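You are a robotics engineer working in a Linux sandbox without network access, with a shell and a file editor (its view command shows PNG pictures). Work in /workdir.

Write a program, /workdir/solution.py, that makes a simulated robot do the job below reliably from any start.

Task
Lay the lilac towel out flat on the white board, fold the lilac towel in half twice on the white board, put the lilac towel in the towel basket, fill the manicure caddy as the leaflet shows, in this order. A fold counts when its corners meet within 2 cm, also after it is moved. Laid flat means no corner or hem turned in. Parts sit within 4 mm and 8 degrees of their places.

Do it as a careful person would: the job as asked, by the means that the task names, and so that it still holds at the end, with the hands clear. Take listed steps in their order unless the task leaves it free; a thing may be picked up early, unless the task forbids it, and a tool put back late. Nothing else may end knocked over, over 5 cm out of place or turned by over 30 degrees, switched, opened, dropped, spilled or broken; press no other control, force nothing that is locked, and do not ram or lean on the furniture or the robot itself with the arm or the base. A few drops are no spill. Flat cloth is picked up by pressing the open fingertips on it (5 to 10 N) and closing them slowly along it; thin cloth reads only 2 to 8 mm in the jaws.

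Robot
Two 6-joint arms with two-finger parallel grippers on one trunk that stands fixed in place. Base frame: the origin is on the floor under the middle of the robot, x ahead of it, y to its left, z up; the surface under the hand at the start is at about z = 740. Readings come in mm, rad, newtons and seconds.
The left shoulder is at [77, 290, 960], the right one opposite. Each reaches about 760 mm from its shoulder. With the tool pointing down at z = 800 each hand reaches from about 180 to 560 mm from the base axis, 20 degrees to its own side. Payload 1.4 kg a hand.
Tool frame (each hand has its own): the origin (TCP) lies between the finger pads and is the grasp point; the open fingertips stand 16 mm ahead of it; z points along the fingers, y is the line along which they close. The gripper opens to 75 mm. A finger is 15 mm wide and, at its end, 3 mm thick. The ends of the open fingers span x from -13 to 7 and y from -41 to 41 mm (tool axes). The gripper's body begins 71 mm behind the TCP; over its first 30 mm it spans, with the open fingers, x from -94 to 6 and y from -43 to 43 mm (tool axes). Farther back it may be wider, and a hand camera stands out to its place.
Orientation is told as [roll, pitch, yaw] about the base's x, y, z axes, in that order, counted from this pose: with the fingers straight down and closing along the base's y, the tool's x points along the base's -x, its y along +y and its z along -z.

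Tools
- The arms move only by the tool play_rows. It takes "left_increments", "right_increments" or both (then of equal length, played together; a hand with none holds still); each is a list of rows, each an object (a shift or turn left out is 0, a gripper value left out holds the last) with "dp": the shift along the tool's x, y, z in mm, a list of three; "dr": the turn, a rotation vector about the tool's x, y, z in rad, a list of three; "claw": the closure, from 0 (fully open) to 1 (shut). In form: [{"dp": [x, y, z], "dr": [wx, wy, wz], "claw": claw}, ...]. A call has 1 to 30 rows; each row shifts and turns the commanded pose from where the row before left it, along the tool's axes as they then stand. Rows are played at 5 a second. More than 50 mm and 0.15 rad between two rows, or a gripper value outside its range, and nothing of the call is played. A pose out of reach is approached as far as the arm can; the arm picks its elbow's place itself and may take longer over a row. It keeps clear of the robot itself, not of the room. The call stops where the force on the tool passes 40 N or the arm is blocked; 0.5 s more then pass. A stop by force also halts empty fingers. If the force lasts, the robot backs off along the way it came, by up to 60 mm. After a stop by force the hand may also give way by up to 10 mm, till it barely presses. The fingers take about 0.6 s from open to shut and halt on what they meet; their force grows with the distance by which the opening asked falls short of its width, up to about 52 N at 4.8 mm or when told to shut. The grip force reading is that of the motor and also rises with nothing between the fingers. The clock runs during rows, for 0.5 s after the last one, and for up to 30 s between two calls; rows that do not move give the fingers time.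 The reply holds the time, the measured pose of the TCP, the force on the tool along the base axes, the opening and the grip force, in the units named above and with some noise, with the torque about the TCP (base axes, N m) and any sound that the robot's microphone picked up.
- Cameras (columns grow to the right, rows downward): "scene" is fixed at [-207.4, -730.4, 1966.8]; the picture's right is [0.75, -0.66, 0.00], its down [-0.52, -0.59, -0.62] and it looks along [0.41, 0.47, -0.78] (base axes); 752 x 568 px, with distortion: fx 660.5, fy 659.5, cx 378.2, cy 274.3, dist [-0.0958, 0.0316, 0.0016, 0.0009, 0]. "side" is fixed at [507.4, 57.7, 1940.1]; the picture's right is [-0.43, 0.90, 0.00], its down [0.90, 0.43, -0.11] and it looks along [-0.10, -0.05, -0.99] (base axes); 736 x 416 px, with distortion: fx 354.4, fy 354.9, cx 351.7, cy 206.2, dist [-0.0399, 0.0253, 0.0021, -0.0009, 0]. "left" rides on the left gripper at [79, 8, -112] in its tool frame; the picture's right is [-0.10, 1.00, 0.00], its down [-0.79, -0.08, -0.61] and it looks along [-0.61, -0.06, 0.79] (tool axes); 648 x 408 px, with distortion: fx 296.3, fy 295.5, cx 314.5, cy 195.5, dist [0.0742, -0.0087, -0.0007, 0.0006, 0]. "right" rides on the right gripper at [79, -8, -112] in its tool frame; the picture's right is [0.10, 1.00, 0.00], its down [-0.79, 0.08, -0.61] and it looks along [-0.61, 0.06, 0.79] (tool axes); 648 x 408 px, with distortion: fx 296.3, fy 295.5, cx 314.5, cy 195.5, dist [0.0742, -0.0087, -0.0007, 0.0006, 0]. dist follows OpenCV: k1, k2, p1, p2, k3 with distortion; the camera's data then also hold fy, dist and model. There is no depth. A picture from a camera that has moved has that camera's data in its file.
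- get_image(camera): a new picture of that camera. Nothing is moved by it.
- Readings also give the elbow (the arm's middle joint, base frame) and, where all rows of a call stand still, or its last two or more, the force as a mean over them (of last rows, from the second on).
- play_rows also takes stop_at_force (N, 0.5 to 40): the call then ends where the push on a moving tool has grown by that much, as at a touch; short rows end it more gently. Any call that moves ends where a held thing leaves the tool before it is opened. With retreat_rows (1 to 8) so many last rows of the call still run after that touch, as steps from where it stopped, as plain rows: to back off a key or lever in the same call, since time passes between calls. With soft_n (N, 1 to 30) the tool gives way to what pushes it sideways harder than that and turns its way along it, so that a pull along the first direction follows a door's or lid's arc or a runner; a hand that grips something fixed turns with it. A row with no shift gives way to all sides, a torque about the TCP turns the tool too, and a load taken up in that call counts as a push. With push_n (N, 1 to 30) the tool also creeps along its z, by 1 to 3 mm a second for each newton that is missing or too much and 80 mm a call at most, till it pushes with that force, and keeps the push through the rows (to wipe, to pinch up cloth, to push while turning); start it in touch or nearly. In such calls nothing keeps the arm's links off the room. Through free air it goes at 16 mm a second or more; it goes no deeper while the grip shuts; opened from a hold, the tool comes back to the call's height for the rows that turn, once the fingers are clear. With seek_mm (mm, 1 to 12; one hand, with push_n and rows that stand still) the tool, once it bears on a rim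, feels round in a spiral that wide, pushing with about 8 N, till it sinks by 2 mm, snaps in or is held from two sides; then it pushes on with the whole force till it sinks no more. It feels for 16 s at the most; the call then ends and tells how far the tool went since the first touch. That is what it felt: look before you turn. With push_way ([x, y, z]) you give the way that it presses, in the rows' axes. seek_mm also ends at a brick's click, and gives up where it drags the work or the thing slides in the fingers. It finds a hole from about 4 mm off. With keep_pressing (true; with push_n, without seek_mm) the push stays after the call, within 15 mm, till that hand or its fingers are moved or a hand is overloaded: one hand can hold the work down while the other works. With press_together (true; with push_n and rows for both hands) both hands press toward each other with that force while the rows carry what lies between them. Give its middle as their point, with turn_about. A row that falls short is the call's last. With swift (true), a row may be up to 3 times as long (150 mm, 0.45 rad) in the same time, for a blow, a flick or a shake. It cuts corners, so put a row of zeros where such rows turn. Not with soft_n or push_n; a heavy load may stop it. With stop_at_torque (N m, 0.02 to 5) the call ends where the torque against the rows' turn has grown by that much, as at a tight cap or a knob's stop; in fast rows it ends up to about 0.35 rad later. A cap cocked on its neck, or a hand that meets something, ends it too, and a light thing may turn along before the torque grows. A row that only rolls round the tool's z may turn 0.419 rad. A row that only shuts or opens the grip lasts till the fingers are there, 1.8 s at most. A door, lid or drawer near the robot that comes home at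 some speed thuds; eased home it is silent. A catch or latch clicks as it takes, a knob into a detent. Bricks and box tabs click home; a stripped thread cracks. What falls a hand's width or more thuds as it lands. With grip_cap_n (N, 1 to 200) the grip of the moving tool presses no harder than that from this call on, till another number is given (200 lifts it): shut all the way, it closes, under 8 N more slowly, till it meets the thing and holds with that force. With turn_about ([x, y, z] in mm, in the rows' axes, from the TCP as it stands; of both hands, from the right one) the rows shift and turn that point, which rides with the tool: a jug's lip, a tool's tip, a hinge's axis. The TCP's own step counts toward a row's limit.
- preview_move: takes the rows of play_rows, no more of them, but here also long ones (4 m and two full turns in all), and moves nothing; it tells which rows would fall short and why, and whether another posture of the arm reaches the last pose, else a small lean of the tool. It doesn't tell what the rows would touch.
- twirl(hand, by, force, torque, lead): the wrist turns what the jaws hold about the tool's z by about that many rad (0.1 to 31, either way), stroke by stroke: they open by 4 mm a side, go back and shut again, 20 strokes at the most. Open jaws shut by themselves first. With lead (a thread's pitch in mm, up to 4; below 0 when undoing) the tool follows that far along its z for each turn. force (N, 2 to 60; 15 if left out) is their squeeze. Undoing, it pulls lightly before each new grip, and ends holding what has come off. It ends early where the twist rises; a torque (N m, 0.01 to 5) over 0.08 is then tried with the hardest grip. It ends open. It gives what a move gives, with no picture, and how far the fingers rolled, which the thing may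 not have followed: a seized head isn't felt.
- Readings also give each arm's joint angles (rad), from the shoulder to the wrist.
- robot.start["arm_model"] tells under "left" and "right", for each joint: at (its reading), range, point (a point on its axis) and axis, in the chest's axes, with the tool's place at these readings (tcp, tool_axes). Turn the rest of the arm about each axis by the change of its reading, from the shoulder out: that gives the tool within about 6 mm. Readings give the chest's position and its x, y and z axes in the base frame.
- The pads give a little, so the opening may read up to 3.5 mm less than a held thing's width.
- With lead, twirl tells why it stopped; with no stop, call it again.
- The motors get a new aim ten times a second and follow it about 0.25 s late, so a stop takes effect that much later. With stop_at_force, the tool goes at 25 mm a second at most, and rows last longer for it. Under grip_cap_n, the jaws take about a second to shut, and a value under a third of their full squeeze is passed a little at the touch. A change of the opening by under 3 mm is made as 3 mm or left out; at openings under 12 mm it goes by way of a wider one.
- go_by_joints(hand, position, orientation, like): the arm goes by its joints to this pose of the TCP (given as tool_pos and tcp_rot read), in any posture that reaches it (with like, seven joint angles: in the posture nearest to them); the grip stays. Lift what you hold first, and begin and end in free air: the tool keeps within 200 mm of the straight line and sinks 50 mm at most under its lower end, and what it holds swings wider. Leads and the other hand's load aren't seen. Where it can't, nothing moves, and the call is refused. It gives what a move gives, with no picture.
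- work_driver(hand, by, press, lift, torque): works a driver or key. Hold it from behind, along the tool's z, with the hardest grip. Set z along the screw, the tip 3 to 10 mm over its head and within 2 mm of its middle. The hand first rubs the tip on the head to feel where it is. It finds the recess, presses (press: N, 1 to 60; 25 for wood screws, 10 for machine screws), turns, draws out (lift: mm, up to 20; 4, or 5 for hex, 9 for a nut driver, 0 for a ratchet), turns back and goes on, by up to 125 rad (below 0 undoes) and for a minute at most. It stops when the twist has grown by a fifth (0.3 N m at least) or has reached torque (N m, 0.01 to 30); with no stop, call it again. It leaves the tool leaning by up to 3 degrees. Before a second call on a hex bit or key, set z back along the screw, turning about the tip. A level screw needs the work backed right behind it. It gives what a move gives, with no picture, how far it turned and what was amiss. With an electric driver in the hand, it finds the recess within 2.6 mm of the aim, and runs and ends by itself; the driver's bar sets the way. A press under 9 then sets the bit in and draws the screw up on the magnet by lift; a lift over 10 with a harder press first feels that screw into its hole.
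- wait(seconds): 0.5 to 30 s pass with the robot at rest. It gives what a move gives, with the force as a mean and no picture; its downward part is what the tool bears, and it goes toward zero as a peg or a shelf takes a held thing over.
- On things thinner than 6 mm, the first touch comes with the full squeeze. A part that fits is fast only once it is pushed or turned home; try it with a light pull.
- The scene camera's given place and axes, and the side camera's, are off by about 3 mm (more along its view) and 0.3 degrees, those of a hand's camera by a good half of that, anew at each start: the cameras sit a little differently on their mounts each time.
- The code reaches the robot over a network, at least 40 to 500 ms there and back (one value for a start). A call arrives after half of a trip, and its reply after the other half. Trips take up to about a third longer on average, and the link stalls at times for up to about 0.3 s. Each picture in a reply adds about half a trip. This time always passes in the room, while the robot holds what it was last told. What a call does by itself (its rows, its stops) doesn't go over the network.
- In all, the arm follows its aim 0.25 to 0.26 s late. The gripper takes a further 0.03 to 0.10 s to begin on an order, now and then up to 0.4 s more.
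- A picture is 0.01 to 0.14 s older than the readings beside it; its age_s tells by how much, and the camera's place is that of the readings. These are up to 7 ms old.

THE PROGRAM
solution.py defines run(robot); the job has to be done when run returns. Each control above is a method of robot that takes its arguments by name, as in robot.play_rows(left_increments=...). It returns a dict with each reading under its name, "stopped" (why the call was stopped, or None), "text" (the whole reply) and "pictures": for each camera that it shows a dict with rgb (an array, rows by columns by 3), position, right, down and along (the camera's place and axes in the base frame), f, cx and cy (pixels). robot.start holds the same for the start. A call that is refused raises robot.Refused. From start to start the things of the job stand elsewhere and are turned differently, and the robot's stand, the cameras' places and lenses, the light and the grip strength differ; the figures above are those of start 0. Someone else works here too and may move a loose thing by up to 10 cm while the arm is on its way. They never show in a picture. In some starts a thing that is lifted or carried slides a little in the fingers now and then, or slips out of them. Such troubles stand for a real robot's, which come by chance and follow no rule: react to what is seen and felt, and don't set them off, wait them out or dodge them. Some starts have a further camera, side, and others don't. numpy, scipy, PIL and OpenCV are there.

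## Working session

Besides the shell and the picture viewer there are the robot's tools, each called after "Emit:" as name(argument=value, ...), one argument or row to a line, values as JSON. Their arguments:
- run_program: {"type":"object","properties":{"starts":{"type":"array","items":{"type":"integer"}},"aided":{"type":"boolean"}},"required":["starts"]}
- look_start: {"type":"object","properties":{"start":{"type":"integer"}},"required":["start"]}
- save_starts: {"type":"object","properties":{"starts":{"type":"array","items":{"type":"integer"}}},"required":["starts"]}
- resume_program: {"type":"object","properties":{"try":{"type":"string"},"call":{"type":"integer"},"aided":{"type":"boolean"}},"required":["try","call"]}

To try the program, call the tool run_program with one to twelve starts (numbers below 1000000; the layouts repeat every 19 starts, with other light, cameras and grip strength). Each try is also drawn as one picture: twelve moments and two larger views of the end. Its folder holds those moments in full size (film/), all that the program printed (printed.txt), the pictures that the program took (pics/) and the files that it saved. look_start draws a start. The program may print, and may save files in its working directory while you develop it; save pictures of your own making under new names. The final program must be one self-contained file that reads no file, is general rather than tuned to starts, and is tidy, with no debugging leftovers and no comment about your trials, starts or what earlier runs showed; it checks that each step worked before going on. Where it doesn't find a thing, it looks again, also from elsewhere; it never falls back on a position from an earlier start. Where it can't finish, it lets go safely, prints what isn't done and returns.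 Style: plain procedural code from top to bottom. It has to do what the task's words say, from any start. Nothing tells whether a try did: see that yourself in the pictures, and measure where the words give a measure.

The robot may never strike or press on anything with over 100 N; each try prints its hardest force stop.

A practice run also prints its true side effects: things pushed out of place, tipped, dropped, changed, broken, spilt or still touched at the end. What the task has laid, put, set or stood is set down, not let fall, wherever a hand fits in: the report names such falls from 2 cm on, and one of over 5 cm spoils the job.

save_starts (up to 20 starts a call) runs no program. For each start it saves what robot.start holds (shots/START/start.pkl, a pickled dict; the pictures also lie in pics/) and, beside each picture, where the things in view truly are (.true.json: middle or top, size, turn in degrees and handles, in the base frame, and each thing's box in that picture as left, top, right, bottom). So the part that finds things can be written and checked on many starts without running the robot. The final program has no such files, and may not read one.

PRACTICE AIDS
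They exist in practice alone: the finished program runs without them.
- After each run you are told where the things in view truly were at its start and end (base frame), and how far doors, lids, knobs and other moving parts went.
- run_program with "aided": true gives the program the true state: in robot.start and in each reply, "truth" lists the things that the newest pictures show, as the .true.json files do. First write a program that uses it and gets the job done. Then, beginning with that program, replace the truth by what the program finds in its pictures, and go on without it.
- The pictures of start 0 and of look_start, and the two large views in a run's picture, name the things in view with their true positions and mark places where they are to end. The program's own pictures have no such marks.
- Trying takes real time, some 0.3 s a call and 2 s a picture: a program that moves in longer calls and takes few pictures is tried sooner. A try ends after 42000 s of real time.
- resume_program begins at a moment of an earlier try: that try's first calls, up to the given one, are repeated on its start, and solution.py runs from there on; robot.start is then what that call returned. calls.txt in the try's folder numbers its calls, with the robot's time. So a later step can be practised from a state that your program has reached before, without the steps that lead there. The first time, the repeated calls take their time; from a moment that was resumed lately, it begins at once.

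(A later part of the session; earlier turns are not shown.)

```bash
cd /workdir; cat src/70_caddy.py src/80_fill.py src/90_run.py
```

```text
# ---------------------------------------------------------------- seeing the caddy and the bottles

CADDY_SIZE = np.array([184.0, 112.0])
CADDY_Z, SOCKET_Z, SOCKET_PLAY = 766.0, 748.0, 1.2
STANDING_Z = 743.0

# Logarithms of red over green, of blue over green and of brightness, against the white board; then their spreads.
TINTS = {"pink": (0.42, 0.13, -0.65, 0.09, 0.09, 0.35), "yellow": (0.25, -0.9, -0.95, 0.08, 0.25, 0.4),
         "green": (-0.1, -0.17, -0.8, 0.09, 0.08, 0.4), "white": (0.04, -0.01, -0.3, 0.05, 0.06, 0.4),
         "red": (0.9, -0.05, -1.3, 0.25, 0.15, 0.4), "plum": (0.36, 0.27, -1.35, 0.12, 0.16, 0.4),
         "blue": (-0.28, 0.14, -0.85, 0.13, 0.08, 0.45), "black": (0.08, -0.06, -1.5, 0.09, 0.11, 0.3),
         "gold": (0.11, -0.41, -0.45, 0.05, 0.06, 0.35), "wood": (0.17, -0.24, -0.5, 0.04, 0.06, 0.35),
         "brown": (0.28, -0.21, -0.9, 0.06, 0.08, 0.35)}


def kind(name, tint, cap_tint, socket, radius, shoulder, neck, cap, height, holds):
    """A bottle: its body has radius up to the shoulder, its cap has the radius cap from the neck up.

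    holds are the heights at which the fingers can take it, the best first.
    """
    return SimpleNamespace(name=name, tint=tint, cap_tint=cap_tint, socket=np.array(socket, float), radius=radius,
                           shoulder=shoulder, neck=neck, cap=cap, height=height, holds=holds, foot=None, placed=False,
                           tiers=((radius, 0, neck - 2), (cap, neck, height)))


def leaflet_order():
    lacquer = (13.5, 35, 40, 7.7, 72, (62,))
    return [kind("remover", "pink", "white", (-60, 26), 20.0, 62, 68, 11.0, 90, (50, 88)),
            kind("cuticle oil", "yellow", "black", (0, 26), 16.0, 46, 52, 8.6, 82, (73,)),
            kind("hand cream", "green", "gold", (60, 26), 23.0, 35, 39, 23.0, 54, (45,)),
            kind("base coat", "white", "white", (-69, -26), *lacquer),
            kind("red lacquer", "red", "black", (-23, -26), *lacquer),
            kind("plum lacquer", "plum", "gold", (23, -26), *lacquer),
            kind("top coat", "blue", "white", (69, -26), *lacquer)]


def ring(count):
    return at_height(heading(np.arange(count) * 2 * np.pi / count), 0.0)


def note_white(st, views):
    """The board's colour in these views, to judge the other colours by."""
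    points = placed(pose_of(st, "board"), level_grid(15 - BOARD_SIZE / 2, BOARD_SIZE / 2 - 10, 10, BOARD_Z))
    colours = np.concatenate([sample(view.soft, project(view, points))[in_sight(view, project(view, points))] for view in views])
    colours = colours[lilac(colours) < 0.05]
    if len(colours) > 60:
        st.white = np.median(colours, 0)


def tints(st, view):
    """For each tint, how likely each pixel is to have it."""
    logs = np.log(view.soft / st.white).astype(np.float32)
    looks = np.stack([logs[..., 0] - logs[..., 1], logs[..., 2] - logs[..., 1], logs.mean(-1)], -1)
    likes = {name: (1 + (((looks - tint[:3]) / tint[3:]) ** 2).sum(-1) / 5) ** -4 for name, tint in TINTS.items()}
    total = sum(likes.values()) + 0.002
    return {name: (like / total).astype(np.float32) for name, like in likes.items()}


def mean_seen(views, layers, points_for):
    """The mean of the views' layers over the points (last but one axis) that each view has in sight."""
    total, count = 0.0, 0.0
    for view, layer in zip(views, layers):
        pixels = project(view, points_for(view))
        values = sample(np.stack([layer * view.free, view.free], -1), pixels)
        total, count = total + values[..., 0].sum(-1), count + values[..., 1].sum(-1)
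    return total / (count + 0.15 * len(views) * pixels.shape[-2])


def bottle_likeness(views, tinted, bottle, feet):
    """How well the colours agree with this bottle standing at each of these places."""
    def about(spots):
        def points_for(view):
            toward = unit((view.place - feet) * [1, 1, 0])[..., None, :]
            return feet[..., None, :] + spots[:, :1] * toward + spots[:, 1:2] * np.cross(UP, toward) + spots[:, 2:] * UP
        return points_for

    def layers(tint):
        return [layer[tint] for layer in tinted]

    size = [bottle.radius, bottle.radius, bottle.shoulder]
    body = np.array([[x, y, z] for x, y in ((0.9, 0), (0.3, 0.7), (0.3, -0.7)) for z in (0.15, 0.5, 0.95)]) * size
    beside = np.array([[0, 1.5, 0.6], [0, -1.5, 0.6], [1.6, 0, 0]]) * size
    cap = np.r_[ring(3) * 0.5 * bottle.cap + bottle.height * UP, [[bottle.cap, 0, (bottle.neck + bottle.height) / 2]]]
    own = mean_seen(views, layers(bottle.tint), about(body)) - mean_seen(views, layers(bottle.tint), about(beside))
    return np.sqrt(np.maximum(own, 0) * (0.1 + mean_seen(views, layers(bottle.cap_tint), about(cap))))


def socket_likeness(views, tinted, bottle, places):
    layers = [layer[bottle.tint] + 0.5 * layer["black"] for layer in tinted]
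    inside, around = [mean_seen(views, layers, lambda view: at_height(places, CADDY_Z)[..., None, :] + ring(6) * radius)
                      for radius in (0.6 * bottle.radius, bottle.radius + 7)]
    return inside - around


def hide_bottle(view, bottle, foot, axis=UP):
    across = unit(np.cross([0, 1.0, 0], axis))
    circle = ring(16) @ np.array([across, np.cross(axis, across), axis])
    for radius, low, top in bottle.tiers:
        points = np.concatenate([foot + circle * (radius + 2) + z * axis for z in (low - 1, top + 2)])
        if ((points - view.place) @ view.axes[:, 2]).min() > 20:
            cv2.fillConvexPoly(view.free, cv2.convexHull(np.int32(project(view, points))), 0)


def without(view, bottles, before=None):
    """The view with these standing bottles left out, or only those of them that are nearer than before."""
    view = SimpleNamespace(**{**vars(view), "free": view.free.copy()})
    for bottle in bottles:
        if bottle.foot is not None and (before is None or norm((bottle.foot - view.place)[:2]) < norm((before - view.place)[:2])):
            hide_bottle(view, bottle, bottle.foot)
    return view


def others_than(st, bottle):
    return [other for other in st.bottles if other is not bottle and other.foot is not None]


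def strongest_steps(view, points, along, outward, reach):
    """Where the colour changes most across a modelled edge: which points have such a place, its pixel, the normal."""
    middle, normals, offsets, lines = edge_profiles(view, points, along, outward, reach)
    colours, free, span = sample(view.soft, lines) + 8.0, in_sight(view, lines), 8
    logs = np.log(colours)
    change = logs[:, span:] - logs[:, :-span]
    rise = norm(change - 0.55 * change.mean(-1, keepdims=True)) * (free[:, span:] & free[:, :-span])
    best = (rise * np.exp(-0.5 * ((offsets[span:] - span / 4) / (1.5 * reach)) ** 2)).argmax(1)
    rows, centre = np.arange(len(points)), len(offsets) // 2
    seen = free[:, centre - 5:centre + 6].all(1)
    blend = (colours * (colours[rows, best + span] - colours[rows, best])[:, None]).sum(-1)
    return seen, seen & (rise[rows, best] > 0.07), middle + step_offset(blend, offsets, best, span)[:, None] * normals, normals


def caddy_edges(bottles):
    """The edge finder for the caddy's outline and the rims of its empty sockets."""
    corners = at_height(rectangle(CADDY_SIZE), CADDY_Z)
    points = [np.linspace(a, b, 26)[1:-1] for a, b in zip(corners, np.roll(corners, -1, 0))]
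    ways = [np.repeat(unit(np.roll(corners, -1, 0) - corners), 24, 0)]
    for bottle in bottles:
        if not bottle.placed:
            points.append(at_height(bottle.socket, CADDY_Z) + ring(24) * (bottle.radius + SOCKET_PLAY))
            ways.append(np.cross(UP, ring(24)))
    points, ways = np.concatenate(points), np.concatenate(ways)

    def find_edges(view, pose, reach):
        along = ways @ turn(2, pose[2]).T
        _, good, found, normals = strongest_steps(view, placed(pose, points), along, np.cross(along, UP), reach)
        return points[good], found[good], normals[good]

    return find_edges


def bottle_outline(view, bottle, foot, axis):
    """Points on the edges of a bottle that face a view, with the edges' ways and their outward sides."""
    eye = view.place - foot
    toward = unit(eye - (eye @ axis) * axis)
    side, edges = np.cross(axis, toward), []
    for radius, low, top in ((bottle.radius, 4, bottle.shoulder - 2), (bottle.cap, bottle.neck + 3, bottle.height - 3)):
        share = radius / max(eye @ toward, 1e-3)
        for sense in (-1, 1) if share < 0.7 else ():
            outward = share * toward + sense * np.sqrt(1 - share ** 2) * side
            edges += [(foot + radius * outward + z * axis, axis, outward) for z in np.linspace(low, top, 8)]
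    for radius, z, facing in ((bottle.radius - 0.3, 1.0, 1), (bottle.cap, bottle.neck, 1), (bottle.cap - 0.4, bottle.height - 0.6, -1)):
        for outward in ring(24) @ np.array([toward, side, axis]):
            if facing * (outward @ eye - radius) > 0.15 * norm(eye):
                edges.append((foot + radius * outward + z * axis, np.cross(axis, outward), outward - facing * axis))
    return [np.array(column) for column in zip(*edges)] if edges else [np.zeros((0, 3))] * 3


def fit_bottle(views, bottle, foot, axis, freedoms, reaches=(8, 4, 2.5), lowest=0.0):
    """Fit a bottle's foot and axis to its edges. freedoms: rows of a likely shift of the foot and of the axis.

    Returns the foot, the axis, and the share of the edges in sight that were found where they should be.
    """
    amounts, start = np.zeros(len(freedoms)), np.r_[foot, axis]
    for reach in reaches:
        foot, axis = (start + amounts @ freedoms).reshape(2, 3)
        misses, slopes, looked = [np.zeros(0)], [np.zeros((0, len(freedoms)))], 0
        for view in views:
            edges = bottle_outline(view, bottle, foot, unit(axis))
            points, along, outward = [column[edges[0][:, 2] > lowest] for column in edges]
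            if len(points):
                seen, good, found, normals = strongest_steps(view, points, along, outward, reach)
                now, heights = project(view, points), (points - foot) @ axis
                moved = project(view, points + 0.01 * (freedoms[:, None, :3] + heights[:, None] * freedoms[:, None, 3:]))
                misses.append(((found - now) * normals).sum(-1)[good])
                slopes.append(((moved - now) * normals).sum(-1).T[good] / 0.01)
                looked += seen.sum()
        miss, slope, change = np.concatenate(misses), np.concatenate(slopes), np.zeros(len(freedoms))
        for scale in (reach, reach / 2, reach / 4, reach / 6):
            weight = 1 / (1 + ((miss - slope @ change) / max(scale, 0.8)) ** 2) ** 2
            change = np.linalg.solve(np.eye(len(freedoms)) + slope.T @ (slope * weight[:, None]), slope.T @ (weight * miss) - amounts)
        amounts += change
    foot, axis = (start + amounts @ freedoms).reshape(2, 3)
    return foot, unit(axis), (np.abs(miss - slope @ change) < 1.3).sum() / max(looked, 20)


def find_bottle(st, views, tinted, bottle, grid):
    """Where on the grid this bottle stands, and how sure that is."""
    others = others_than(st, bottle)
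    like, best = bottle_likeness(views, tinted, bottle, grid), (0.0, None)
    for other in others:
        like[norm((grid - other.foot)[..., :2]) < other.radius + bottle.radius - 6] = 0
    for _ in range(3):
        cell = np.unravel_index(like.argmax(), like.shape)
        clear = [without(view, others, grid[cell]) for view in views]
        foot, _, fit = fit_bottle(clear, bottle, grid[cell], UP, np.diag([6.0, 6.0, 2.0, 0, 0, 0])[:3], (5, 3, 2.5))
        best = max(best, (like[cell] * fit, foot), key=lambda item: item[0])
        like[norm(grid - grid[cell]) < 20] = 0
    return best


def find_caddy(st, views, tinted, grid, yaws):
    """The caddy's pose by its empty sockets and the bottles that stand in the others, and how sure that is."""
    step, best = grid[1, 0, 0] - grid[0, 0, 0], (0.0, None)
    likes = [bottle_likeness(views, tinted, bottle, at_height(grid, SOCKET_Z)) if bottle.placed
             else socket_likeness(views, tinted, bottle, grid) for bottle in st.bottles]
    for yaw in yaws:
        total = sum(ndimage.shift(like, -placed([0, 0, yaw], at_height(bottle.socket, 0))[:2] / step, order=1)
                    for like, bottle in zip(likes, st.bottles)) / len(likes)
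        cell = np.unravel_index(total.argmax(), total.shape)
        best = max(best, (total[cell], np.r_[grid[cell][:2], yaw]), key=lambda item: item[0])
    return best
# ---------------------------------------------------------------- filling the caddy, with the left hand

BOTTLE_GRIP_N = 30.0
OVER_BOTTLES_Z = 850.0
ENTRY_TILT = 0.2


def socket_of(st, bottle, z=SOCKET_Z):
    return placed(pose_of(st, "caddy"), at_height(bottle.socket, z))


def look_from_above(st, points, views, distance, width=0.0):
    """One more view of the points, from a side that these views have not taken."""
    things = round_the_board(st)
    pose = viewpoint(st, "left", points, things, width, distance, [view.place for view in views])
    swing_to(st, {"left": pose}, things, {"left": width})
    return look_at_board(st, "left")


def caddy_points(st):
    return placed(pose_of(st, "caddy"), level_grid((-100, -65), (101, 66), 32, CADDY_Z + 10).reshape(-1, 3))


def fit_caddy(st, view, least=30):
    """Correct the caddy's pose and the calibration by its edges in this view; the view as corrected, or None."""
    fitted = register(st, view, "caddy", caddy_edges(st.bottles), (9, 5, 3), least)
    for bottle in st.bottles:
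        if bottle.placed:
            bottle.foot = socket_of(st, bottle)
    return fitted


def survey_kit(st):
    """Find the caddy and the bottles that are not in it yet, looking from more sides until all have shown."""
    board = pose_of(st, "board")
    grid = level_grid((150, board[1] + 90), (board[0] + 300, board[1] + 760), 4.0, STANDING_Z)
    loose, views = [bottle for bottle in st.bottles if not bottle.placed], []
    for aside in (0, 0, 0, 90, -90, 160):
        points = placed(board, level_grid((-220, 230 + aside), (201, 561 + aside), 55, 770.0).reshape(-1, 3))
        views.append(look_from_above(st, points, views, 400.0))
        if len(views) < 3:
            continue
        note_white(st, views)
        tinted = [tints(st, view) for view in views]
        sure, pose = find_caddy(st, views, tinted, grid, np.radians(np.arange(0, 360, 3)))
        if sure < 0.25:
            continue
        set_pose(st, "caddy", pose, 4.0)
        for bottle in st.bottles:
            bottle.foot = socket_of(st, bottle) if bottle.placed else None
        for bottle in sorted(loose, key=lambda bottle: bottle.tint == "white"):
            sure, foot = find_bottle(st, views, tinted, bottle, grid)
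            bottle.foot = foot if sure > 0.17 else None
        if all(bottle.foot is not None for bottle in loose):
            break
    if all(bottle.foot is None for bottle in st.bottles):
        raise GiveUp("neither the caddy nor its bottles are to be seen")
    fit_caddy(st, without(look_from_above(st, caddy_points(st), [], 260.0), st.bottles))


def bottle_blocks(st, bottle):
    """What the hand has to keep clear of while it handles this bottle; the leaflet leans back behind them all."""
    things = [block(pose_of(st, "caddy"), CADDY_SIZE, CADDY_Z - 6)]
    for other in others_than(st, bottle):
        things += [block([*other.foot[:2], 0], (0, 0), other.foot[2] + top, radius) for radius, _, top in other.tiers]
    board = pose_of(st, "board")
    return things + [block([*placed(board, [x + 200, 270, 0])[:2], board[2]], (400, 640), top)
                     for x, top in ((235, 800), (265, 900), (295, 1010))]


def grip_costs(st, bottle, foot, hold, width, axes, shifts):
    """What speaks against each of these axes for holding the bottle at foot, with the hand also at these shifts."""
    things, cost = bottle_blocks(st, bottle), 0.0
    place = np.broadcast_to(foot + hold * UP, axes.shape[:-1])
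    for shift in shifts:
        room, gap = reachable(st, "left", place + shift, axes), clearance(place + shift, axes, width, things)
        cost = np.maximum(cost, np.where((room > 0.06) & (gap > 3), 3 * np.maximum(0.3 - room, 0) + np.maximum(16 - gap, 0) / 12, np.inf))
    sight = np.linspace(place + 25 * UP + axes @ st.camera["left"].place, np.broadcast_to(foot + 10 * UP, place.shape), 12, axis=-2)
    hidden = ~past_shelf(sight[..., 0, :], foot)
    for thing in things[1:]:
        hidden |= gap_to(thing, sight, 6.0) < 0
    return cost + 0.4 * hidden


def plan_grip(st, bottle, goal, tilts):
    """How to take the bottle and to bring it to goal with one lean of the hand and one of these tilts; or None."""
    lean, yaw = np.meshgrid(np.arange(-2, 20) * 0.05, np.arange(-24, 25) * 0.1, indexing="ij")
    best = (np.inf, None)
    for rank, hold in enumerate(bottle.holds):
        thick = 2 * (bottle.cap if hold > bottle.neck else bottle.radius)
        wide, narrow = min(thick + 22, 70.0), thick + 14
        take, put = [tool_axes(yaw + azimuth("left", foot), lean) for foot in (bottle.foot, goal)]
        taking = 0.25 * np.abs(yaw) + grip_costs(st, bottle, bottle.foot, hold, wide, take, (0.0, 60 * UP, 15 * UP - 35 * take[..., 2]))
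        standing = 0.25 * np.abs(yaw) + grip_costs(st, bottle, goal, hold, narrow, put, (0.0, 60 * UP))
        for tilt in tilts:
            top = (20 * UP - hold * tilt * heading(yaw + azimuth("left", goal)) @ np.eye(3)[:2],)
            putting = standing + 0.5 * grip_costs(st, bottle, goal, hold, thick, tool_axes(yaw + azimuth("left", goal), lean + tilt), top)
            total = taking.min(1) + putting.min(1) + np.abs(lean[:, 0] - 0.2) + rank + 0.15 * (tilt < 0)
            row = total.argmin()
            plan = SimpleNamespace(hold=hold, thick=thick, wide=wide, narrow=narrow, tilt=tilt,
                                   take=take[row, taking[row].argmin()], put=put[row, putting[row].argmin()])
            best = min(best, (total[row], plan), key=lambda item: item[0])
    return best[1]


def overhead(st, bottle, plan, place, axes):
    """The pose above this one from which the hand, even with the bottle, passes over all the others."""
    tip = at_height(place, OVER_BOTTLES_Z + plan.hold) + axes @ FINGERTIP
    return leaning(st, "left", tip, axes, bottle_blocks(st, bottle), plan.wide)


def swing_over(st, plan, pose, width=None):
    roof = block([0, 0, 0], (3000, 3000), OVER_BOTTLES_Z + plan.hold - 30)
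    return swing_to(st, {"left": pose}, [roof], width and {"left": width}, 35.0)


def holding(st, plan):
    return abs(st.reply["left_grip_width"] - plan.thick) < 4.5


def held_pose(st, plan):
    """The foot and the axis of the bottle in the hand."""
    place, axes = pose_now(st, "left")
    return place + axes @ plan.foot, axes @ plan.axis


def measure_hold(st, bottle, plan, view, lowest=0.0):
    """See how the bottle sits between the fingers now; False if it does not show there."""
    foot, axis = view.tool + view.tool_axes @ plan.foot, view.tool_axes @ plan.axis
    closing, still = view.tool_axes[:, 1], np.zeros(3)
    ahead = np.cross(closing, axis)
    freedoms = np.array([np.r_[2.5 * ahead, still], np.r_[3 * axis, still], np.r_[closing, still],
                         0.04 * np.r_[-plan.hold * ahead, ahead], 0.012 * np.r_[-plan.hold * closing, closing]])
    view = without(view, others_than(st, bottle), foot)
    fits = [fit_bottle([view], bottle, foot, axis, freedoms, lowest=lowest)]
    if fits[0][2] < 0.7:
        for amounts in np.array([[0, slide, 0, swing, 0] for slide in (-4, -2, 0, 2) for swing in (-8, -4, 0, 4, 8)]):
            guess = (np.r_[foot, axis] + amounts @ freedoms).reshape(2, 3)
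            found = fit_bottle([view], bottle, guess[0], unit(guess[1]), freedoms, lowest=lowest)
            fits.append((*found[:2], found[2] - 0.1))
    foot, axis, fit = max(fits, key=lambda item: item[2])
    if fit > 0.45:
        plan.foot, plan.axis = (foot - view.tool) @ view.tool_axes, axis @ view.tool_axes
    return fit > 0.45


def take_bottle(st, bottle, plan, trusting):
    """Pick the bottle up; False if it was not where it had been seen, or did not come along."""
    axes = plan.take
    ready = bottle.foot + (plan.hold + 15) * UP - 35 * axes[:, 2]
    swing_over(st, plan, overhead(st, bottle, plan, ready, axes), plan.wide)
    go(st, {"left": [(ready + 15 * UP, axes), (ready, axes)]}, 22)
    view = look_at_board(st, "left")
    clear = without(view, others_than(st, bottle), bottle.foot)
    near = level_grid(bottle.foot[:2] - 6, bottle.foot[:2] + 7, 3.0, STANDING_Z)
    foot, _, fit = fit_bottle([clear], bottle, bottle.foot, UP, np.diag([2.5, 2.5, 1.5, 0, 0, 0])[:3], (10, 5, 2.5))
    if fit > 0.45 and bottle_likeness([clear], [tints(st, view)], bottle, near).max() > 0.25:
        bottle.foot = foot
    elif not trusting:
        go(st, {"left": [overhead(st, bottle, plan, ready, axes)]}, 25)
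        return False
    place = bottle.foot + plan.hold * UP
    go(st, {"left": [(place, axes)]}, 12)
    settle(st, {"left": (place, axes)}, 2.5, 2)
    play(st, {"left": np.tile(st.aim["left"], (6, 1))}, {"left": 0.0}, grip_cap_n=BOTTLE_GRIP_N)
    now, now_axes = pose_now(st, "left")
    plan.foot, plan.axis = (bottle.foot - now) @ now_axes, UP @ now_axes
    plan.foot[1] = plan.axis[1] = 0.0
    if holding(st, plan):
        go(st, {"left": [(place + 45 * UP, axes), overhead(st, bottle, plan, place, axes)]}, 18)
    if not holding(st, plan):
        release_bottle(st, bottle, plan)
        return False
    return True


def release_bottle(st, bottle, plan):
    set_jaws(st, {"left": plan.narrow}, 3)
    place, axes = pose_now(st, "left")
    above = overhead(st, bottle, plan, place, axes)
    go(st, {"left": [(place + min(45, max(above[0][2] - place[2], 0)) * UP, axes), above]}, 18)


def carrying_pose(plan, foot, tilt=0.0):
    """The hand's pose that has the bottle's foot here and the bottle upright, or tilted back by so much."""
    axes = rot_of(np.cross(plan.put @ plan.axis, UP) - tilt * plan.put[:, 1]) @ plan.put
    return foot - axes @ plan.foot, axes


def stand_bottle(st, bottle, plan, spot):
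    """Stand the bottle on a free spot."""
    swing_over(st, plan, overhead(st, bottle, plan, *carrying_pose(plan, spot)))
    if holding(st, plan):
        measure_hold(st, bottle, plan, look(st, "left"))
        go(st, {"left": [carrying_pose(plan, spot + 12 * UP)]}, 18)
        go(st, {"left": [carrying_pose(plan, spot - 4 * UP)]}, 5)
    bottle.foot = at_height(held_pose(st, plan)[0], spot[2])
    release_bottle(st, bottle, plan)


def look_with_bottle(st, bottle, plan, least, lowest=0.0):
    """A picture that corrects the caddy's pose and the hold on the bottle: whether each of the two was seen."""
    view = look(st, "left")
    clear = without(view, others_than(st, bottle))
    hide_bottle(clear, bottle, *held_pose(st, plan))
    loosen(st, "caddy", 0.7)
    found = fit_caddy(st, clear, least) is not None
    if not found:
        tinted = [tints(st, view)]
        likes = [bottle_likeness([view], tinted, other, other.foot) if other.placed
                 else socket_likeness([clear], tinted, other, socket_of(st, other)) for other in st.bottles]
        found = np.sort(likes)[-2] > 0.4
    return found, measure_hold(st, bottle, plan, seat_camera(st, view), lowest)


def seat_bottle(st, bottle, plan):
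    """Bring the bottle into its socket and let go; False if it is not in there.

    The socket is hardly wider than the bottle. Tilted, the foot's low side dips in from some millimetres off;
    slid against the socket's wall and raised upright, the bottle follows.
    """
    ahead = unit(np.cross(plan.put[:, 1], UP))
    place, axes = carrying_pose(plan, socket_of(st, bottle, OVER_BOTTLES_Z))
    eye = place + axes @ st.camera["left"].place
    back = (eye[2] - CADDY_Z) * np.tan(np.arccos(-axes[2, 2]) + 0.28) - (place - eye) @ ahead
    swing_over(st, plan, overhead(st, bottle, plan, place - np.clip(back, 0, 130) * ahead, axes))
    if not holding(st, plan) or not look_with_bottle(st, bottle, plan, 30)[0]:
        return False
    way = [overhead(st, bottle, plan, *carrying_pose(plan, socket_of(st, bottle))), carrying_pose(plan, socket_of(st, bottle, CADDY_Z + 45))]
    low_side, drift = -np.sign(plan.tilt) * ahead, np.zeros(3)
    for _ in range(6):
        def entry(toward, up, share):
            return carrying_pose(plan, socket_of(st, bottle, CADDY_Z + up) + toward * low_side - drift, share * plan.tilt)

        go(st, {"left": way + [entry(-5, 9 + bottle.radius * ENTRY_TILT, 1.0)]}, 16)
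        look_with_bottle(st, bottle, plan, 18)
        if not holding(st, plan):
            return False
        start = entry(-5, 6 + bottle.radius * ENTRY_TILT, 1.0)
        settle(st, {"left": start}, 2.5, 1)
        go(st, {"left": [entry(-4, -5, 1.0), entry(9, -7, 1.0), entry(6, -11, 0.3)]}, 4)
        miss = held_pose(st, plan)[0] - socket_of(st, bottle, CADDY_Z)
        if miss[2] < -5:
            go(st, {"left": [carrying_pose(plan, socket_of(st, bottle, SOCKET_Z - 6))]}, 5)
            look_with_bottle(st, bottle, plan, 18, CADDY_Z + 1)
            foot, axis = held_pose(st, plan)
            if foot[2] < SOCKET_Z + 7 and axis[2] > 0.985 and norm((foot - socket_of(st, bottle))[:2]) < 7:
                release_bottle(st, bottle, plan)
                bottle.placed, bottle.foot = True, socket_of(st, bottle)
                return True
        drift += 0.6 * np.clip(miss @ plan.put[:, 1], -4, 4) * plan.put[:, 1]
        way = [carrying_pose(plan, at_height(held_pose(st, plan)[0], CADDY_Z + 10))]
    go(st, {"left": way + [overhead(st, bottle, plan, *way[0])]}, 16)
    return False


def in_socket(st, bottle, views):
    """Whether these views show the bottle upright and down in its socket."""
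    socket = socket_of(st, bottle)
    clear = [without(view, others_than(st, bottle), socket) for view in views]
    foot, axis, fit = fit_bottle(clear, bottle, socket, UP, np.diag([2.0, 2.0, 5.0, 0.04, 0.04, 0])[:5], lowest=CADDY_Z + 1)
    like = bottle_likeness(clear, [tints(st, view) for view in views], bottle, foot)
    return fit > 0.4 and like > 0.15 and norm((foot - socket)[:2]) < 4 and abs(foot[2] - SOCKET_Z) < 6 and axis[2] > 0.99


def free_spot(st, bottle):
    """A place on the empty board where the bottle can stand for a new grip."""
    spots = placed(pose_of(st, "board"), level_grid((-130, 0), (131, 151), 25, BOARD_Z).reshape(-1, 3))
    crowded = sum(norm(spots - other.foot) < 90 for other in others_than(st, bottle))
    return spots[(np.abs(norm((spots - arm_base("left"))[:, :2]) - 400) - 0.3 * spots[:, 1] + 500 * crowded).argmin()]


def fill_socket(st, bottle):
    unseen = 0
    for _ in range(7):
        if bottle.foot is None:
            raise GiveUp(f"the {bottle.name} is not seen standing anywhere")
        spot, stood = free_spot(st, bottle), bottle.foot
        plan = plan_grip(st, bottle, socket_of(st, bottle), (ENTRY_TILT, -ENTRY_TILT))
        direct, plan = plan is not None, plan or plan_grip(st, bottle, spot, (0.0,))
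        if plan is None:
            raise GiveUp(f"there is no room to grip the {bottle.name}")
        if take_bottle(st, bottle, plan, unseen > 0):
            if direct and seat_bottle(st, bottle, plan):
                return
            if direct:
                plan.put = turn(2, azimuth("left", spot) - bearing(np.cross(plan.put[:, 1], UP))) @ plan.put
            stand_bottle(st, bottle, plan, spot)
        survey_kit(st)
        unseen = unseen + 1 if bottle.foot is not None and norm(bottle.foot - stood) < 6 else 0
    raise GiveUp(f"the {bottle.name} does not get into its socket")


def fill_caddy(st):
    survey_kit(st)
    for _ in range(3):
        for bottle in st.bottles:
            if not bottle.placed:
                fill_socket(st, bottle)
        views = []
        while len(views) < 4:
            view = look_from_above(st, caddy_points(st), views, 260.0)
            loosen(st, "caddy", 1.5)
            fit_caddy(st, without(view, st.bottles))
            views.append(seat_camera(st, view))
            wrong = [bottle for bottle in st.bottles if not in_socket(st, bottle, views)]
            if len(views) > 1 and not wrong:
                return
        for bottle in wrong:
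            bottle.placed = False
        survey_kit(st)
    raise GiveUp("not all bottles are seen in their sockets")
def start_state(robot):
    start = robot.start
    st = SimpleNamespace(robot=robot, reply=start, camera={}, aim={}, seen_at={}, adrift={hand: False for hand in HANDS})
    st.belief = np.zeros(52)
    st.doubt = np.diag(np.r_[ARM_SIGMA, ARM_SIGMA, [100.0, 100.0, 1.0] * 2] ** 2)
    for hand in HANDS:
        place, axes = read_pose(start, hand)
        view = raw_view(hand, start["pictures"][hand] if hand in start.get("pictures", {})
                        else robot.get_image(camera=hand)["pictures"][hand])
        view.place, view.axes = axes.T @ (view.place - place), axes.T @ view.axes
        st.camera[hand] = view
        st.aim[hand] = st.seen_at[hand] = joints_for(hand, place, axes)
    return st
```

```bash
cd /workdir; cat dev/rig.py dev/mk.sh dev/fake.py dev/load.py; cat dev/e5.py | head -40
```

```text
# ======== experiment rig (development only)
import os, pickle, time, copy, traceback
np.set_printoptions(precision=1, suppress=True, linewidth=200)
RUN = int(os.path.basename(os.getcwd()).split('_')[0]) if os.path.basename(os.getcwd())[0].isdigit() else int(os.environ.get('RUN', 0))
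START = int(os.getcwd().split('_start')[-1].split('_')[0]) if '_start' in os.getcwd() else 0


class Logged:
    def __init__(self, robot):
        self.robot, self.start, self.Refused, self.log, self.st, self.truth, self.tag = robot, robot.start, robot.Refused, [], None, robot.start.get('truth'), ''
        self.known = {}
        self.t0 = time.time()
        self.note(robot.start)

    def note(self, r):
        for t in r.get('truth') or []:
            if 'centre' in t: self.known[t['name']] = t

    def __getattr__(self, name):
        def call(**kw):
            r = getattr(self.robot, name)(**kw)
            self.note(r)
            keep = {k: v for k, v in r.items() if k not in ('pictures', 'truth')}
            keep['pictures'] = {c: {k: v for k, v in p.items() if k != 'rgb'} for c, p in (r.get('pictures') or {}).items()}
            self.log.append(dict(n=len(self.log) + 1, call=name, kw=kw, tag=self.tag, r=keep, real=time.time() - self.t0, truth=dict(self.known),
                                 aim=dict(self.st.aim) if self.st else None, belief=self.st.belief.copy() if self.st else None,
                                 doubt=self.st.doubt.astype(np.float32) if self.st and name == 'get_image' else None,
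                                 seen_at=dict(self.st.seen_at) if self.st else None))
            if r.get('stopped') or 'out of reach' in r.get('text', ''):
                say("   !! call", len(self.log), self.tag, r.get('stopped'), [l for l in r['text'].split(chr(10)) if 'reach' in l])
            return r
        return call

    def save(self):
        pickle.dump(self.log, open('log.pkl', 'wb'))


def mine(st, p):
    """A true place in my frame (by the board)."""
    b = st.robot.known['white board']
    p = np.asarray(p, float)
    return placed(pose_of(st, 'board'), at_height(local_to(np.array([*b['centre'][:2], np.radians(b['yaw'] + 90)]), p), p[..., 2]))


def own_corners(st):
    return mine(st, st.robot.known['lilac towel']['own_corners'])


def tell(st, tag, hands=()):
    st.robot.tag = tag
    t = st.robot.known.get('lilac towel', {})
    s = '%s #%d t=%.0f real=%.0f open=%s' % (tag, len(st.robot.log), st.reply['t'], time.time() - st.robot.t0, t.get('lies_open'))
    for h in hands:
        p, R = pose_now(st, h)
        s += ' | %s %s w=%.1f F=%s' % (h[0], p, st.reply[h + '_grip_width'], st.reply[h + '_force'])
        if t:
            c = (own_corners(st) - p) @ R
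            k = norm(c).argmin()
            s += ' corner%d in tool %s' % (k, c[k])
    say(s)


def resumed(robot):
    """The state that an earlier try had at the call from which this one goes on."""
    import glob
    here = robot.start
    for d in sorted(glob.glob('/workdir/runs/*_start%d' % START) + glob.glob('/workdir/runs/*_start%d_*' % START), reverse=True):
        if not os.path.exists(d + '/log.pkl') or os.path.samefile(d, '.'): continue
        L = pickle.load(open(d + '/log.pkl', 'rb'))
        for i, l in enumerate(L):
            r = l['r']
            if 't' in r and abs(r['t'] - here['t']) < 0.6 and all(norm(np.subtract(r[h + '_tool_pos'], here[h + '_tool_pos'])) < 1.5 for h in HANDS):
                say('resumed from', d, l['n'], r['t'], here['t'])
                first = pickle.load(open(d + '/start.pkl', 'rb'))
                st = start_state(SimpleNamespace(start=first))
                shots = [e for e in L if e['doubt'] is not None]
                st.doubt = ([e for e in shots if e['n'] > l['n']] or shots[-1:])[0]['doubt'].astype(float)
                st.robot, st.reply, st.belief, st.aim, st.seen_at = robot, here, l['belief'].copy(), dict(l['aim']), dict(l['seen_at'])
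                robot.known = {**l['truth'], **robot.known}
                return st, first
    raise SystemExit('no such moment')


def experiment(robot, body):
    robot = Logged(robot)
    if robot.start['t'] > 0.5:
        st, first = resumed(robot)
    else:
        st, first = start_state(robot), robot.start
    robot.st = st
    pickle.dump({k: ({c: {**p, 'rgb': np.zeros(p['rgb'].shape, np.uint8)} for c, p in v.items() if c in HANDS} if k == 'pictures' else v) for k, v in first.items()}, open('start.pkl', 'wb'))
    try:
        body(st)
    except Exception:
        traceback.print_exc(file=__import__('sys').stdout)
    finally:
        robot.save()


def say(*a):
    with open('res.txt', 'a') as f: print(*a, file=f)
print_ = print

#!/bin/bash
# mk.sh experiment.py : solution.py = src + rig + experiment
cd /workdir; cat dev/rig.py "$@" > /tmp/extra.py; python3 dev/build.py /tmp/extra.py; python3 -m py_compile solution.py
# kinematic stand-in robot to catch coding errors: python3 dev/fake.py START
import sys,pickle,os,json,importlib.util,numpy as np
sys.path.insert(0,'/workdir/dev')
k=int(sys.argv[1]); os.makedirs(f'/tmp/fake_start{k}',exist_ok=True); os.chdir(f'/tmp/fake_start{k}')
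spec=importlib.util.spec_from_file_location('sol','/workdir/solution.py'); S=importlib.util.module_from_spec(spec); spec.loader.exec_module(S)
class Fake:
    class Refused(Exception): pass
    def __init__(s):
        s.start=pickle.load(open(f'/workdir/shots/{k}/start.pkl','rb')); T={}
        for c in ('side','scene','left','right'):
            for t in json.load(open(f'/workdir/shots/{k}/pics/000_{c}.true.json'))['things']:
                if 'centre' in t: T[t['name']]=t
        if os.environ.get('FLAT'):
            b=T['white board']['centre']; T['lilac towel'].update(lies_open=1.0,centre=[b[0],b[1],748],own_corners=[[b[0]+x,b[1]+y,748] for x,y in ((-140,180),(-140,-180),(140,-180),(140,180))])
        s.start['truth']=list(T.values()); s.r={a:b for a,b in s.start.items() if a!='pictures'}; s.r['stopped']=None; s.r['text']=''
        s.pose={h:S.read_pose(s.start,h) for h in S.HANDS}; s.seat={}
        for h in S.HANDS:
            v=S.raw_view(h,s.start['pictures'][h]); p,R=s.pose[h]; s.seat[h]=(R.T@(v.place-p),R.T@v.axes)
    def play_rows(s,left_increments=None,right_increments=None,**kw):
        s.r=dict(s.r)
        for h,rows in (('left',left_increments),('right',right_increments)):
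            if not rows: continue
            assert len(rows)<=30
            p,R=s.pose[h]
            for row in rows:
                assert S.norm(row.get('dp',[0,0,0]))<=50 and S.norm(row.get('dr',[0,0,0]))<=0.15,row
                p=p+R@row.get('dp',[0,0,0]); R=R@S.rot_of(row.get('dr',[0,0,0]))
                if 'claw' in row: s.r[h+'_grip_width']=max(2,75*(1-row['claw']))
            s.pose[h]=(p,R); s.r[h+'_tool_pos']=p.tolist(); s.r[h+'_tcp_rot']=S.Rotation.from_matrix(R@S.tool_axes(0,0).T).as_euler('xyz').tolist(); n=len(rows)
        s.r['t']+=n*0.2+0.7
        return s.r
    def preview_move(s,**k): return dict(text='')
    def go_by_joints(s,**k): return s.r
    def wait(s,seconds): return s.r
    def get_image(s,camera):
        P=dict(s.start['pictures'][camera])
        if camera in S.HANDS:
            p,R=s.pose[camera]; A=R@s.seat[camera][1]; P.update(position=p+R@s.seat[camera][0],right=A[:,0],down=A[:,1],along=A[:,2],rgb=P['rgb']*0)
        return dict(pictures={camera:P},stopped=None,text='')
_ss=S.start_state
def ss(r):
    st=_ss(r)
    if os.environ.get('NOBOARD') and hasattr(r,'known'):
        b=r.known['white board']; S.set_pose(st,'board',[*b['centre'][:2],np.radians(b['yaw']+90)],10)
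    return st
S.start_state=ss
if os.path.exists('res.txt'): os.remove('res.txt')
S.run(Fake())
# rebuild views from a try's log
import sys,pickle,glob,json,os; sys.path.insert(0,'/workdir/dev')
from core import *
from mont import mont
np.set_printoptions(precision=1,suppress=True,linewidth=200)
class Try:
    def __init__(s,d):
        s.d=d; s.L=pickle.load(open(d+'/log.pkl','rb')); k=int(d.rstrip('/').split('_start')[-1]); s.k=k
        pics={c:s.picture('%s/pics/000_%s.png'%(d,c)) for c in ('left','right','scene','side') if os.path.exists('%s/pics/000_%s.png'%(d,c))}
        if os.path.exists(d+'/start.pkl'): start=pickle.load(open(d+'/start.pkl','rb'))
        else: start=pickle.load(open(f'/workdir/shots/{k}/start.pkl','rb'))
        s.start=start; s.st=start_state(SimpleNamespace(start=start))
        files=sorted(glob.glob(d+'/pics/*.png'),key=lambda f:int(os.path.basename(f).split('_')[0])); files=[f for f in files if not os.path.basename(f).startswith('000')]
        s.shots=[i for i,l in enumerate(s.L) if l['call']=='get_image']
        s.file=dict(zip(s.shots,files))
    def picture(s,f):
        p=json.load(open(f[:-4]+'.json')); p['rgb']=cv2.imread(f)[:,:,::-1].copy(); return p
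    def view(s,i):
        """view of log entry i, with the calibration as it was after that picture"""
        l=s.L[i]; st=s.st; nxt=s.L[min(i+1,len(s.L)-1)]
        st.reply=[e['r'] for e in s.L[:i] if 't' in e['r']][-1] if any('t' in e['r'] for e in s.L[:i]) else s.start
        st.belief=nxt['belief'].copy(); st.seen_at=dict(nxt['seen_at']); st.doubt=l['doubt'].astype(float); st.aim=dict(l['aim'])
        c=l['kw']['camera']; p=dict(l['r']['pictures'][c]); p['rgb']=cv2.imread(s.file[i])[:,:,::-1].copy()
        v=make_view(st,c,p)
        if i==len(s.L)-1 and c in HANDS: v=register(st,v,'board',board_edges,(28,12,5,3),40) or v
        return v
    def mine(s,i,p):
        b=s.L[i]['truth']['white board']; p=np.asarray(p,float)
        return placed(pose_of(s.st,'board'),at_height(local_to(np.array([*b['centre'][:2],np.radians(b['yaw']+90)]),p),p[...,2]))
    def corners(s,i): return s.mine(i,s.L[i]['truth']['lilac towel']['own_corners'])
def ortho(v,B,z=748,step=1.0,half=(240,280)):
    g=level_grid(B[:2]-half,B[:2]+half,step,z); px=project(v,g)
    im=sample(v.rgb,px)[...,::-1]*(0.5+0.5*in_sight(v,px))[...,None]
    return np.ascontiguousarray(im[::-1,::-1]).astype(np.uint8), (lambda p: np.stack([g[-1,-1,1]-np.asarray(p)[...,1],g[-1,-1,0]-np.asarray(p)[...,0]],-1)/step)
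NAMES={'remover':'remover bottle','cuticle oil':'cuticle oil bottle','hand cream':'hand cream pot','base coat':'base coat bottle','red lacquer':'red lacquer bottle','plum lacquer':'plum lacquer bottle','top coat':'top coat bottle'}
def true_foot(st,b):
    t=st.robot.known[NAMES[b.name]]; return np.array([*t['centre'][:2],t['centre'][2]-b.height/2])
def true_hole(st,b):
    c=st.robot.known['manicure caddy']; return placed([*c['centre'][:2],np.radians(c['yaw'])],at_height(b.socket,CADDY_Z))
def rel(st,b): return (true_foot(st,b)-true_hole(st,b)).round(1).tolist(), st.robot.known[NAMES[b.name]]['tilt']
def look_at_caddy(st,held=None,foot=None):
    v=look(st,'left')
    for b in st.bottles: hide_bottle(v,b,foot if b is held else b.foot)
    return register(st,v,'caddy',caddy_edges(st.bottles),(9,5,3),35)
def body(st):
    robot=st.robot; h='left'; st.bottles=leaflet_order()
    b=robot.known['white board']; set_pose(st,'board',[*b['centre'][:2],np.radians(b['yaw']+90)],5)
    for n in HANDS: register(st,make_view(st,n,robot.start['pictures'][n]),'board',board_edges,(28,12,5,3),40)
    park(st,HANDS); things=round_the_board(st); B=pose_of(st,'board'); seen=[]
    robot.tag='board'
    for k in range(2):
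        swing_to(st,{h:viewpoint(st,h,placed(B,level_grid((-200,-240),(201,241),80,745).reshape(-1,3)),things,unlike=seen)},things,{h:0.}); seen.append(look_at_board(st,h).place)
    robot.tag='overview'; seen=[]; pts=placed(B,level_grid((-220,230),(201,561),55,770).reshape(-1,3))
    for k in range(3):
        swing_to(st,{h:viewpoint(st,h,pts,things,unlike=seen,distance=400)},things,{h:0.}); seen.append(look_at_board(st,h).place)
    swing_to(st,{h:(np.array([300.,60,1000]),tool_axes(-0.6,0.2))},things); look(st,'scene')
    if 'side' in robot.start['pictures']: look(st,'side')
    robot.tag='leaflet'; swing_to(st,{h:(np.array([B[0]+80,300,1000]),tool_axes(0,0.75))},things); look(st,h)
    c=robot.known['manicure caddy']; set_pose(st,'caddy',[*mine(st,c['centre'])[:2],np.radians(c['yaw'])+B[2]-np.radians(b['yaw']+90)],4)
    for b in st.bottles: b.foot=mine(st,true_foot(st,b))
    robot.tag='caddy'; seen=[]
    for k in range(2):
        P=viewpoint(st,h,placed(pose_of(st,'caddy'),at_height(rectangle(CADDY_SIZE+20),766)),things,distance=230,unlike=seen); swing_to(st,{h:P},things); seen.append(P[0]); say('caddy',look_at_caddy(st) is not None,pose_of(st,'caddy')[:2]-mine(st,c['centre'])[:2])
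    mode=START%3
    for b in st.bottles:
        robot.tag='hover '+b.name; things=bottle_blocks(st,b); goal=placed(pose_of(st,'caddy'),at_height(b.socket,SOCKET_Z)); b.foot=mine(st,true_foot(st,b))
        plan=plan_grip(st,b,(b.foot,goal))
        if plan is None: say('no plan',b.name); continue
        R,R2=plan; p=b.foot+(b.height-GRIP_BELOW_TOP)*UP; w=jaws_for(b); lean=np.arcsin(-R[2,0])
        high=lambda p,R: leaning(st,h,at_height(p+R@FINGERTIP,845+b.height-GRIP_BELOW_TOP-14),R,things,w)
        swing_to(st,{h:high(p,R)},things,{h:w}); look_at_board(st,h)
        go(st,{h:[(p+36*UP,R)]},20); look(st,h)
        go(st,{h:[(p,R)]},12); settle(st,{h:(p,R)},1.5,2); robot.tag='around '+b.name; look(st,h); f0=true_foot(st,b)
        play(st,{h:np.array([st.aim[h]]*6)},{h:0.0},grip_cap_n=22); robot.tag='gripped '+b.name; look(st,h)
```

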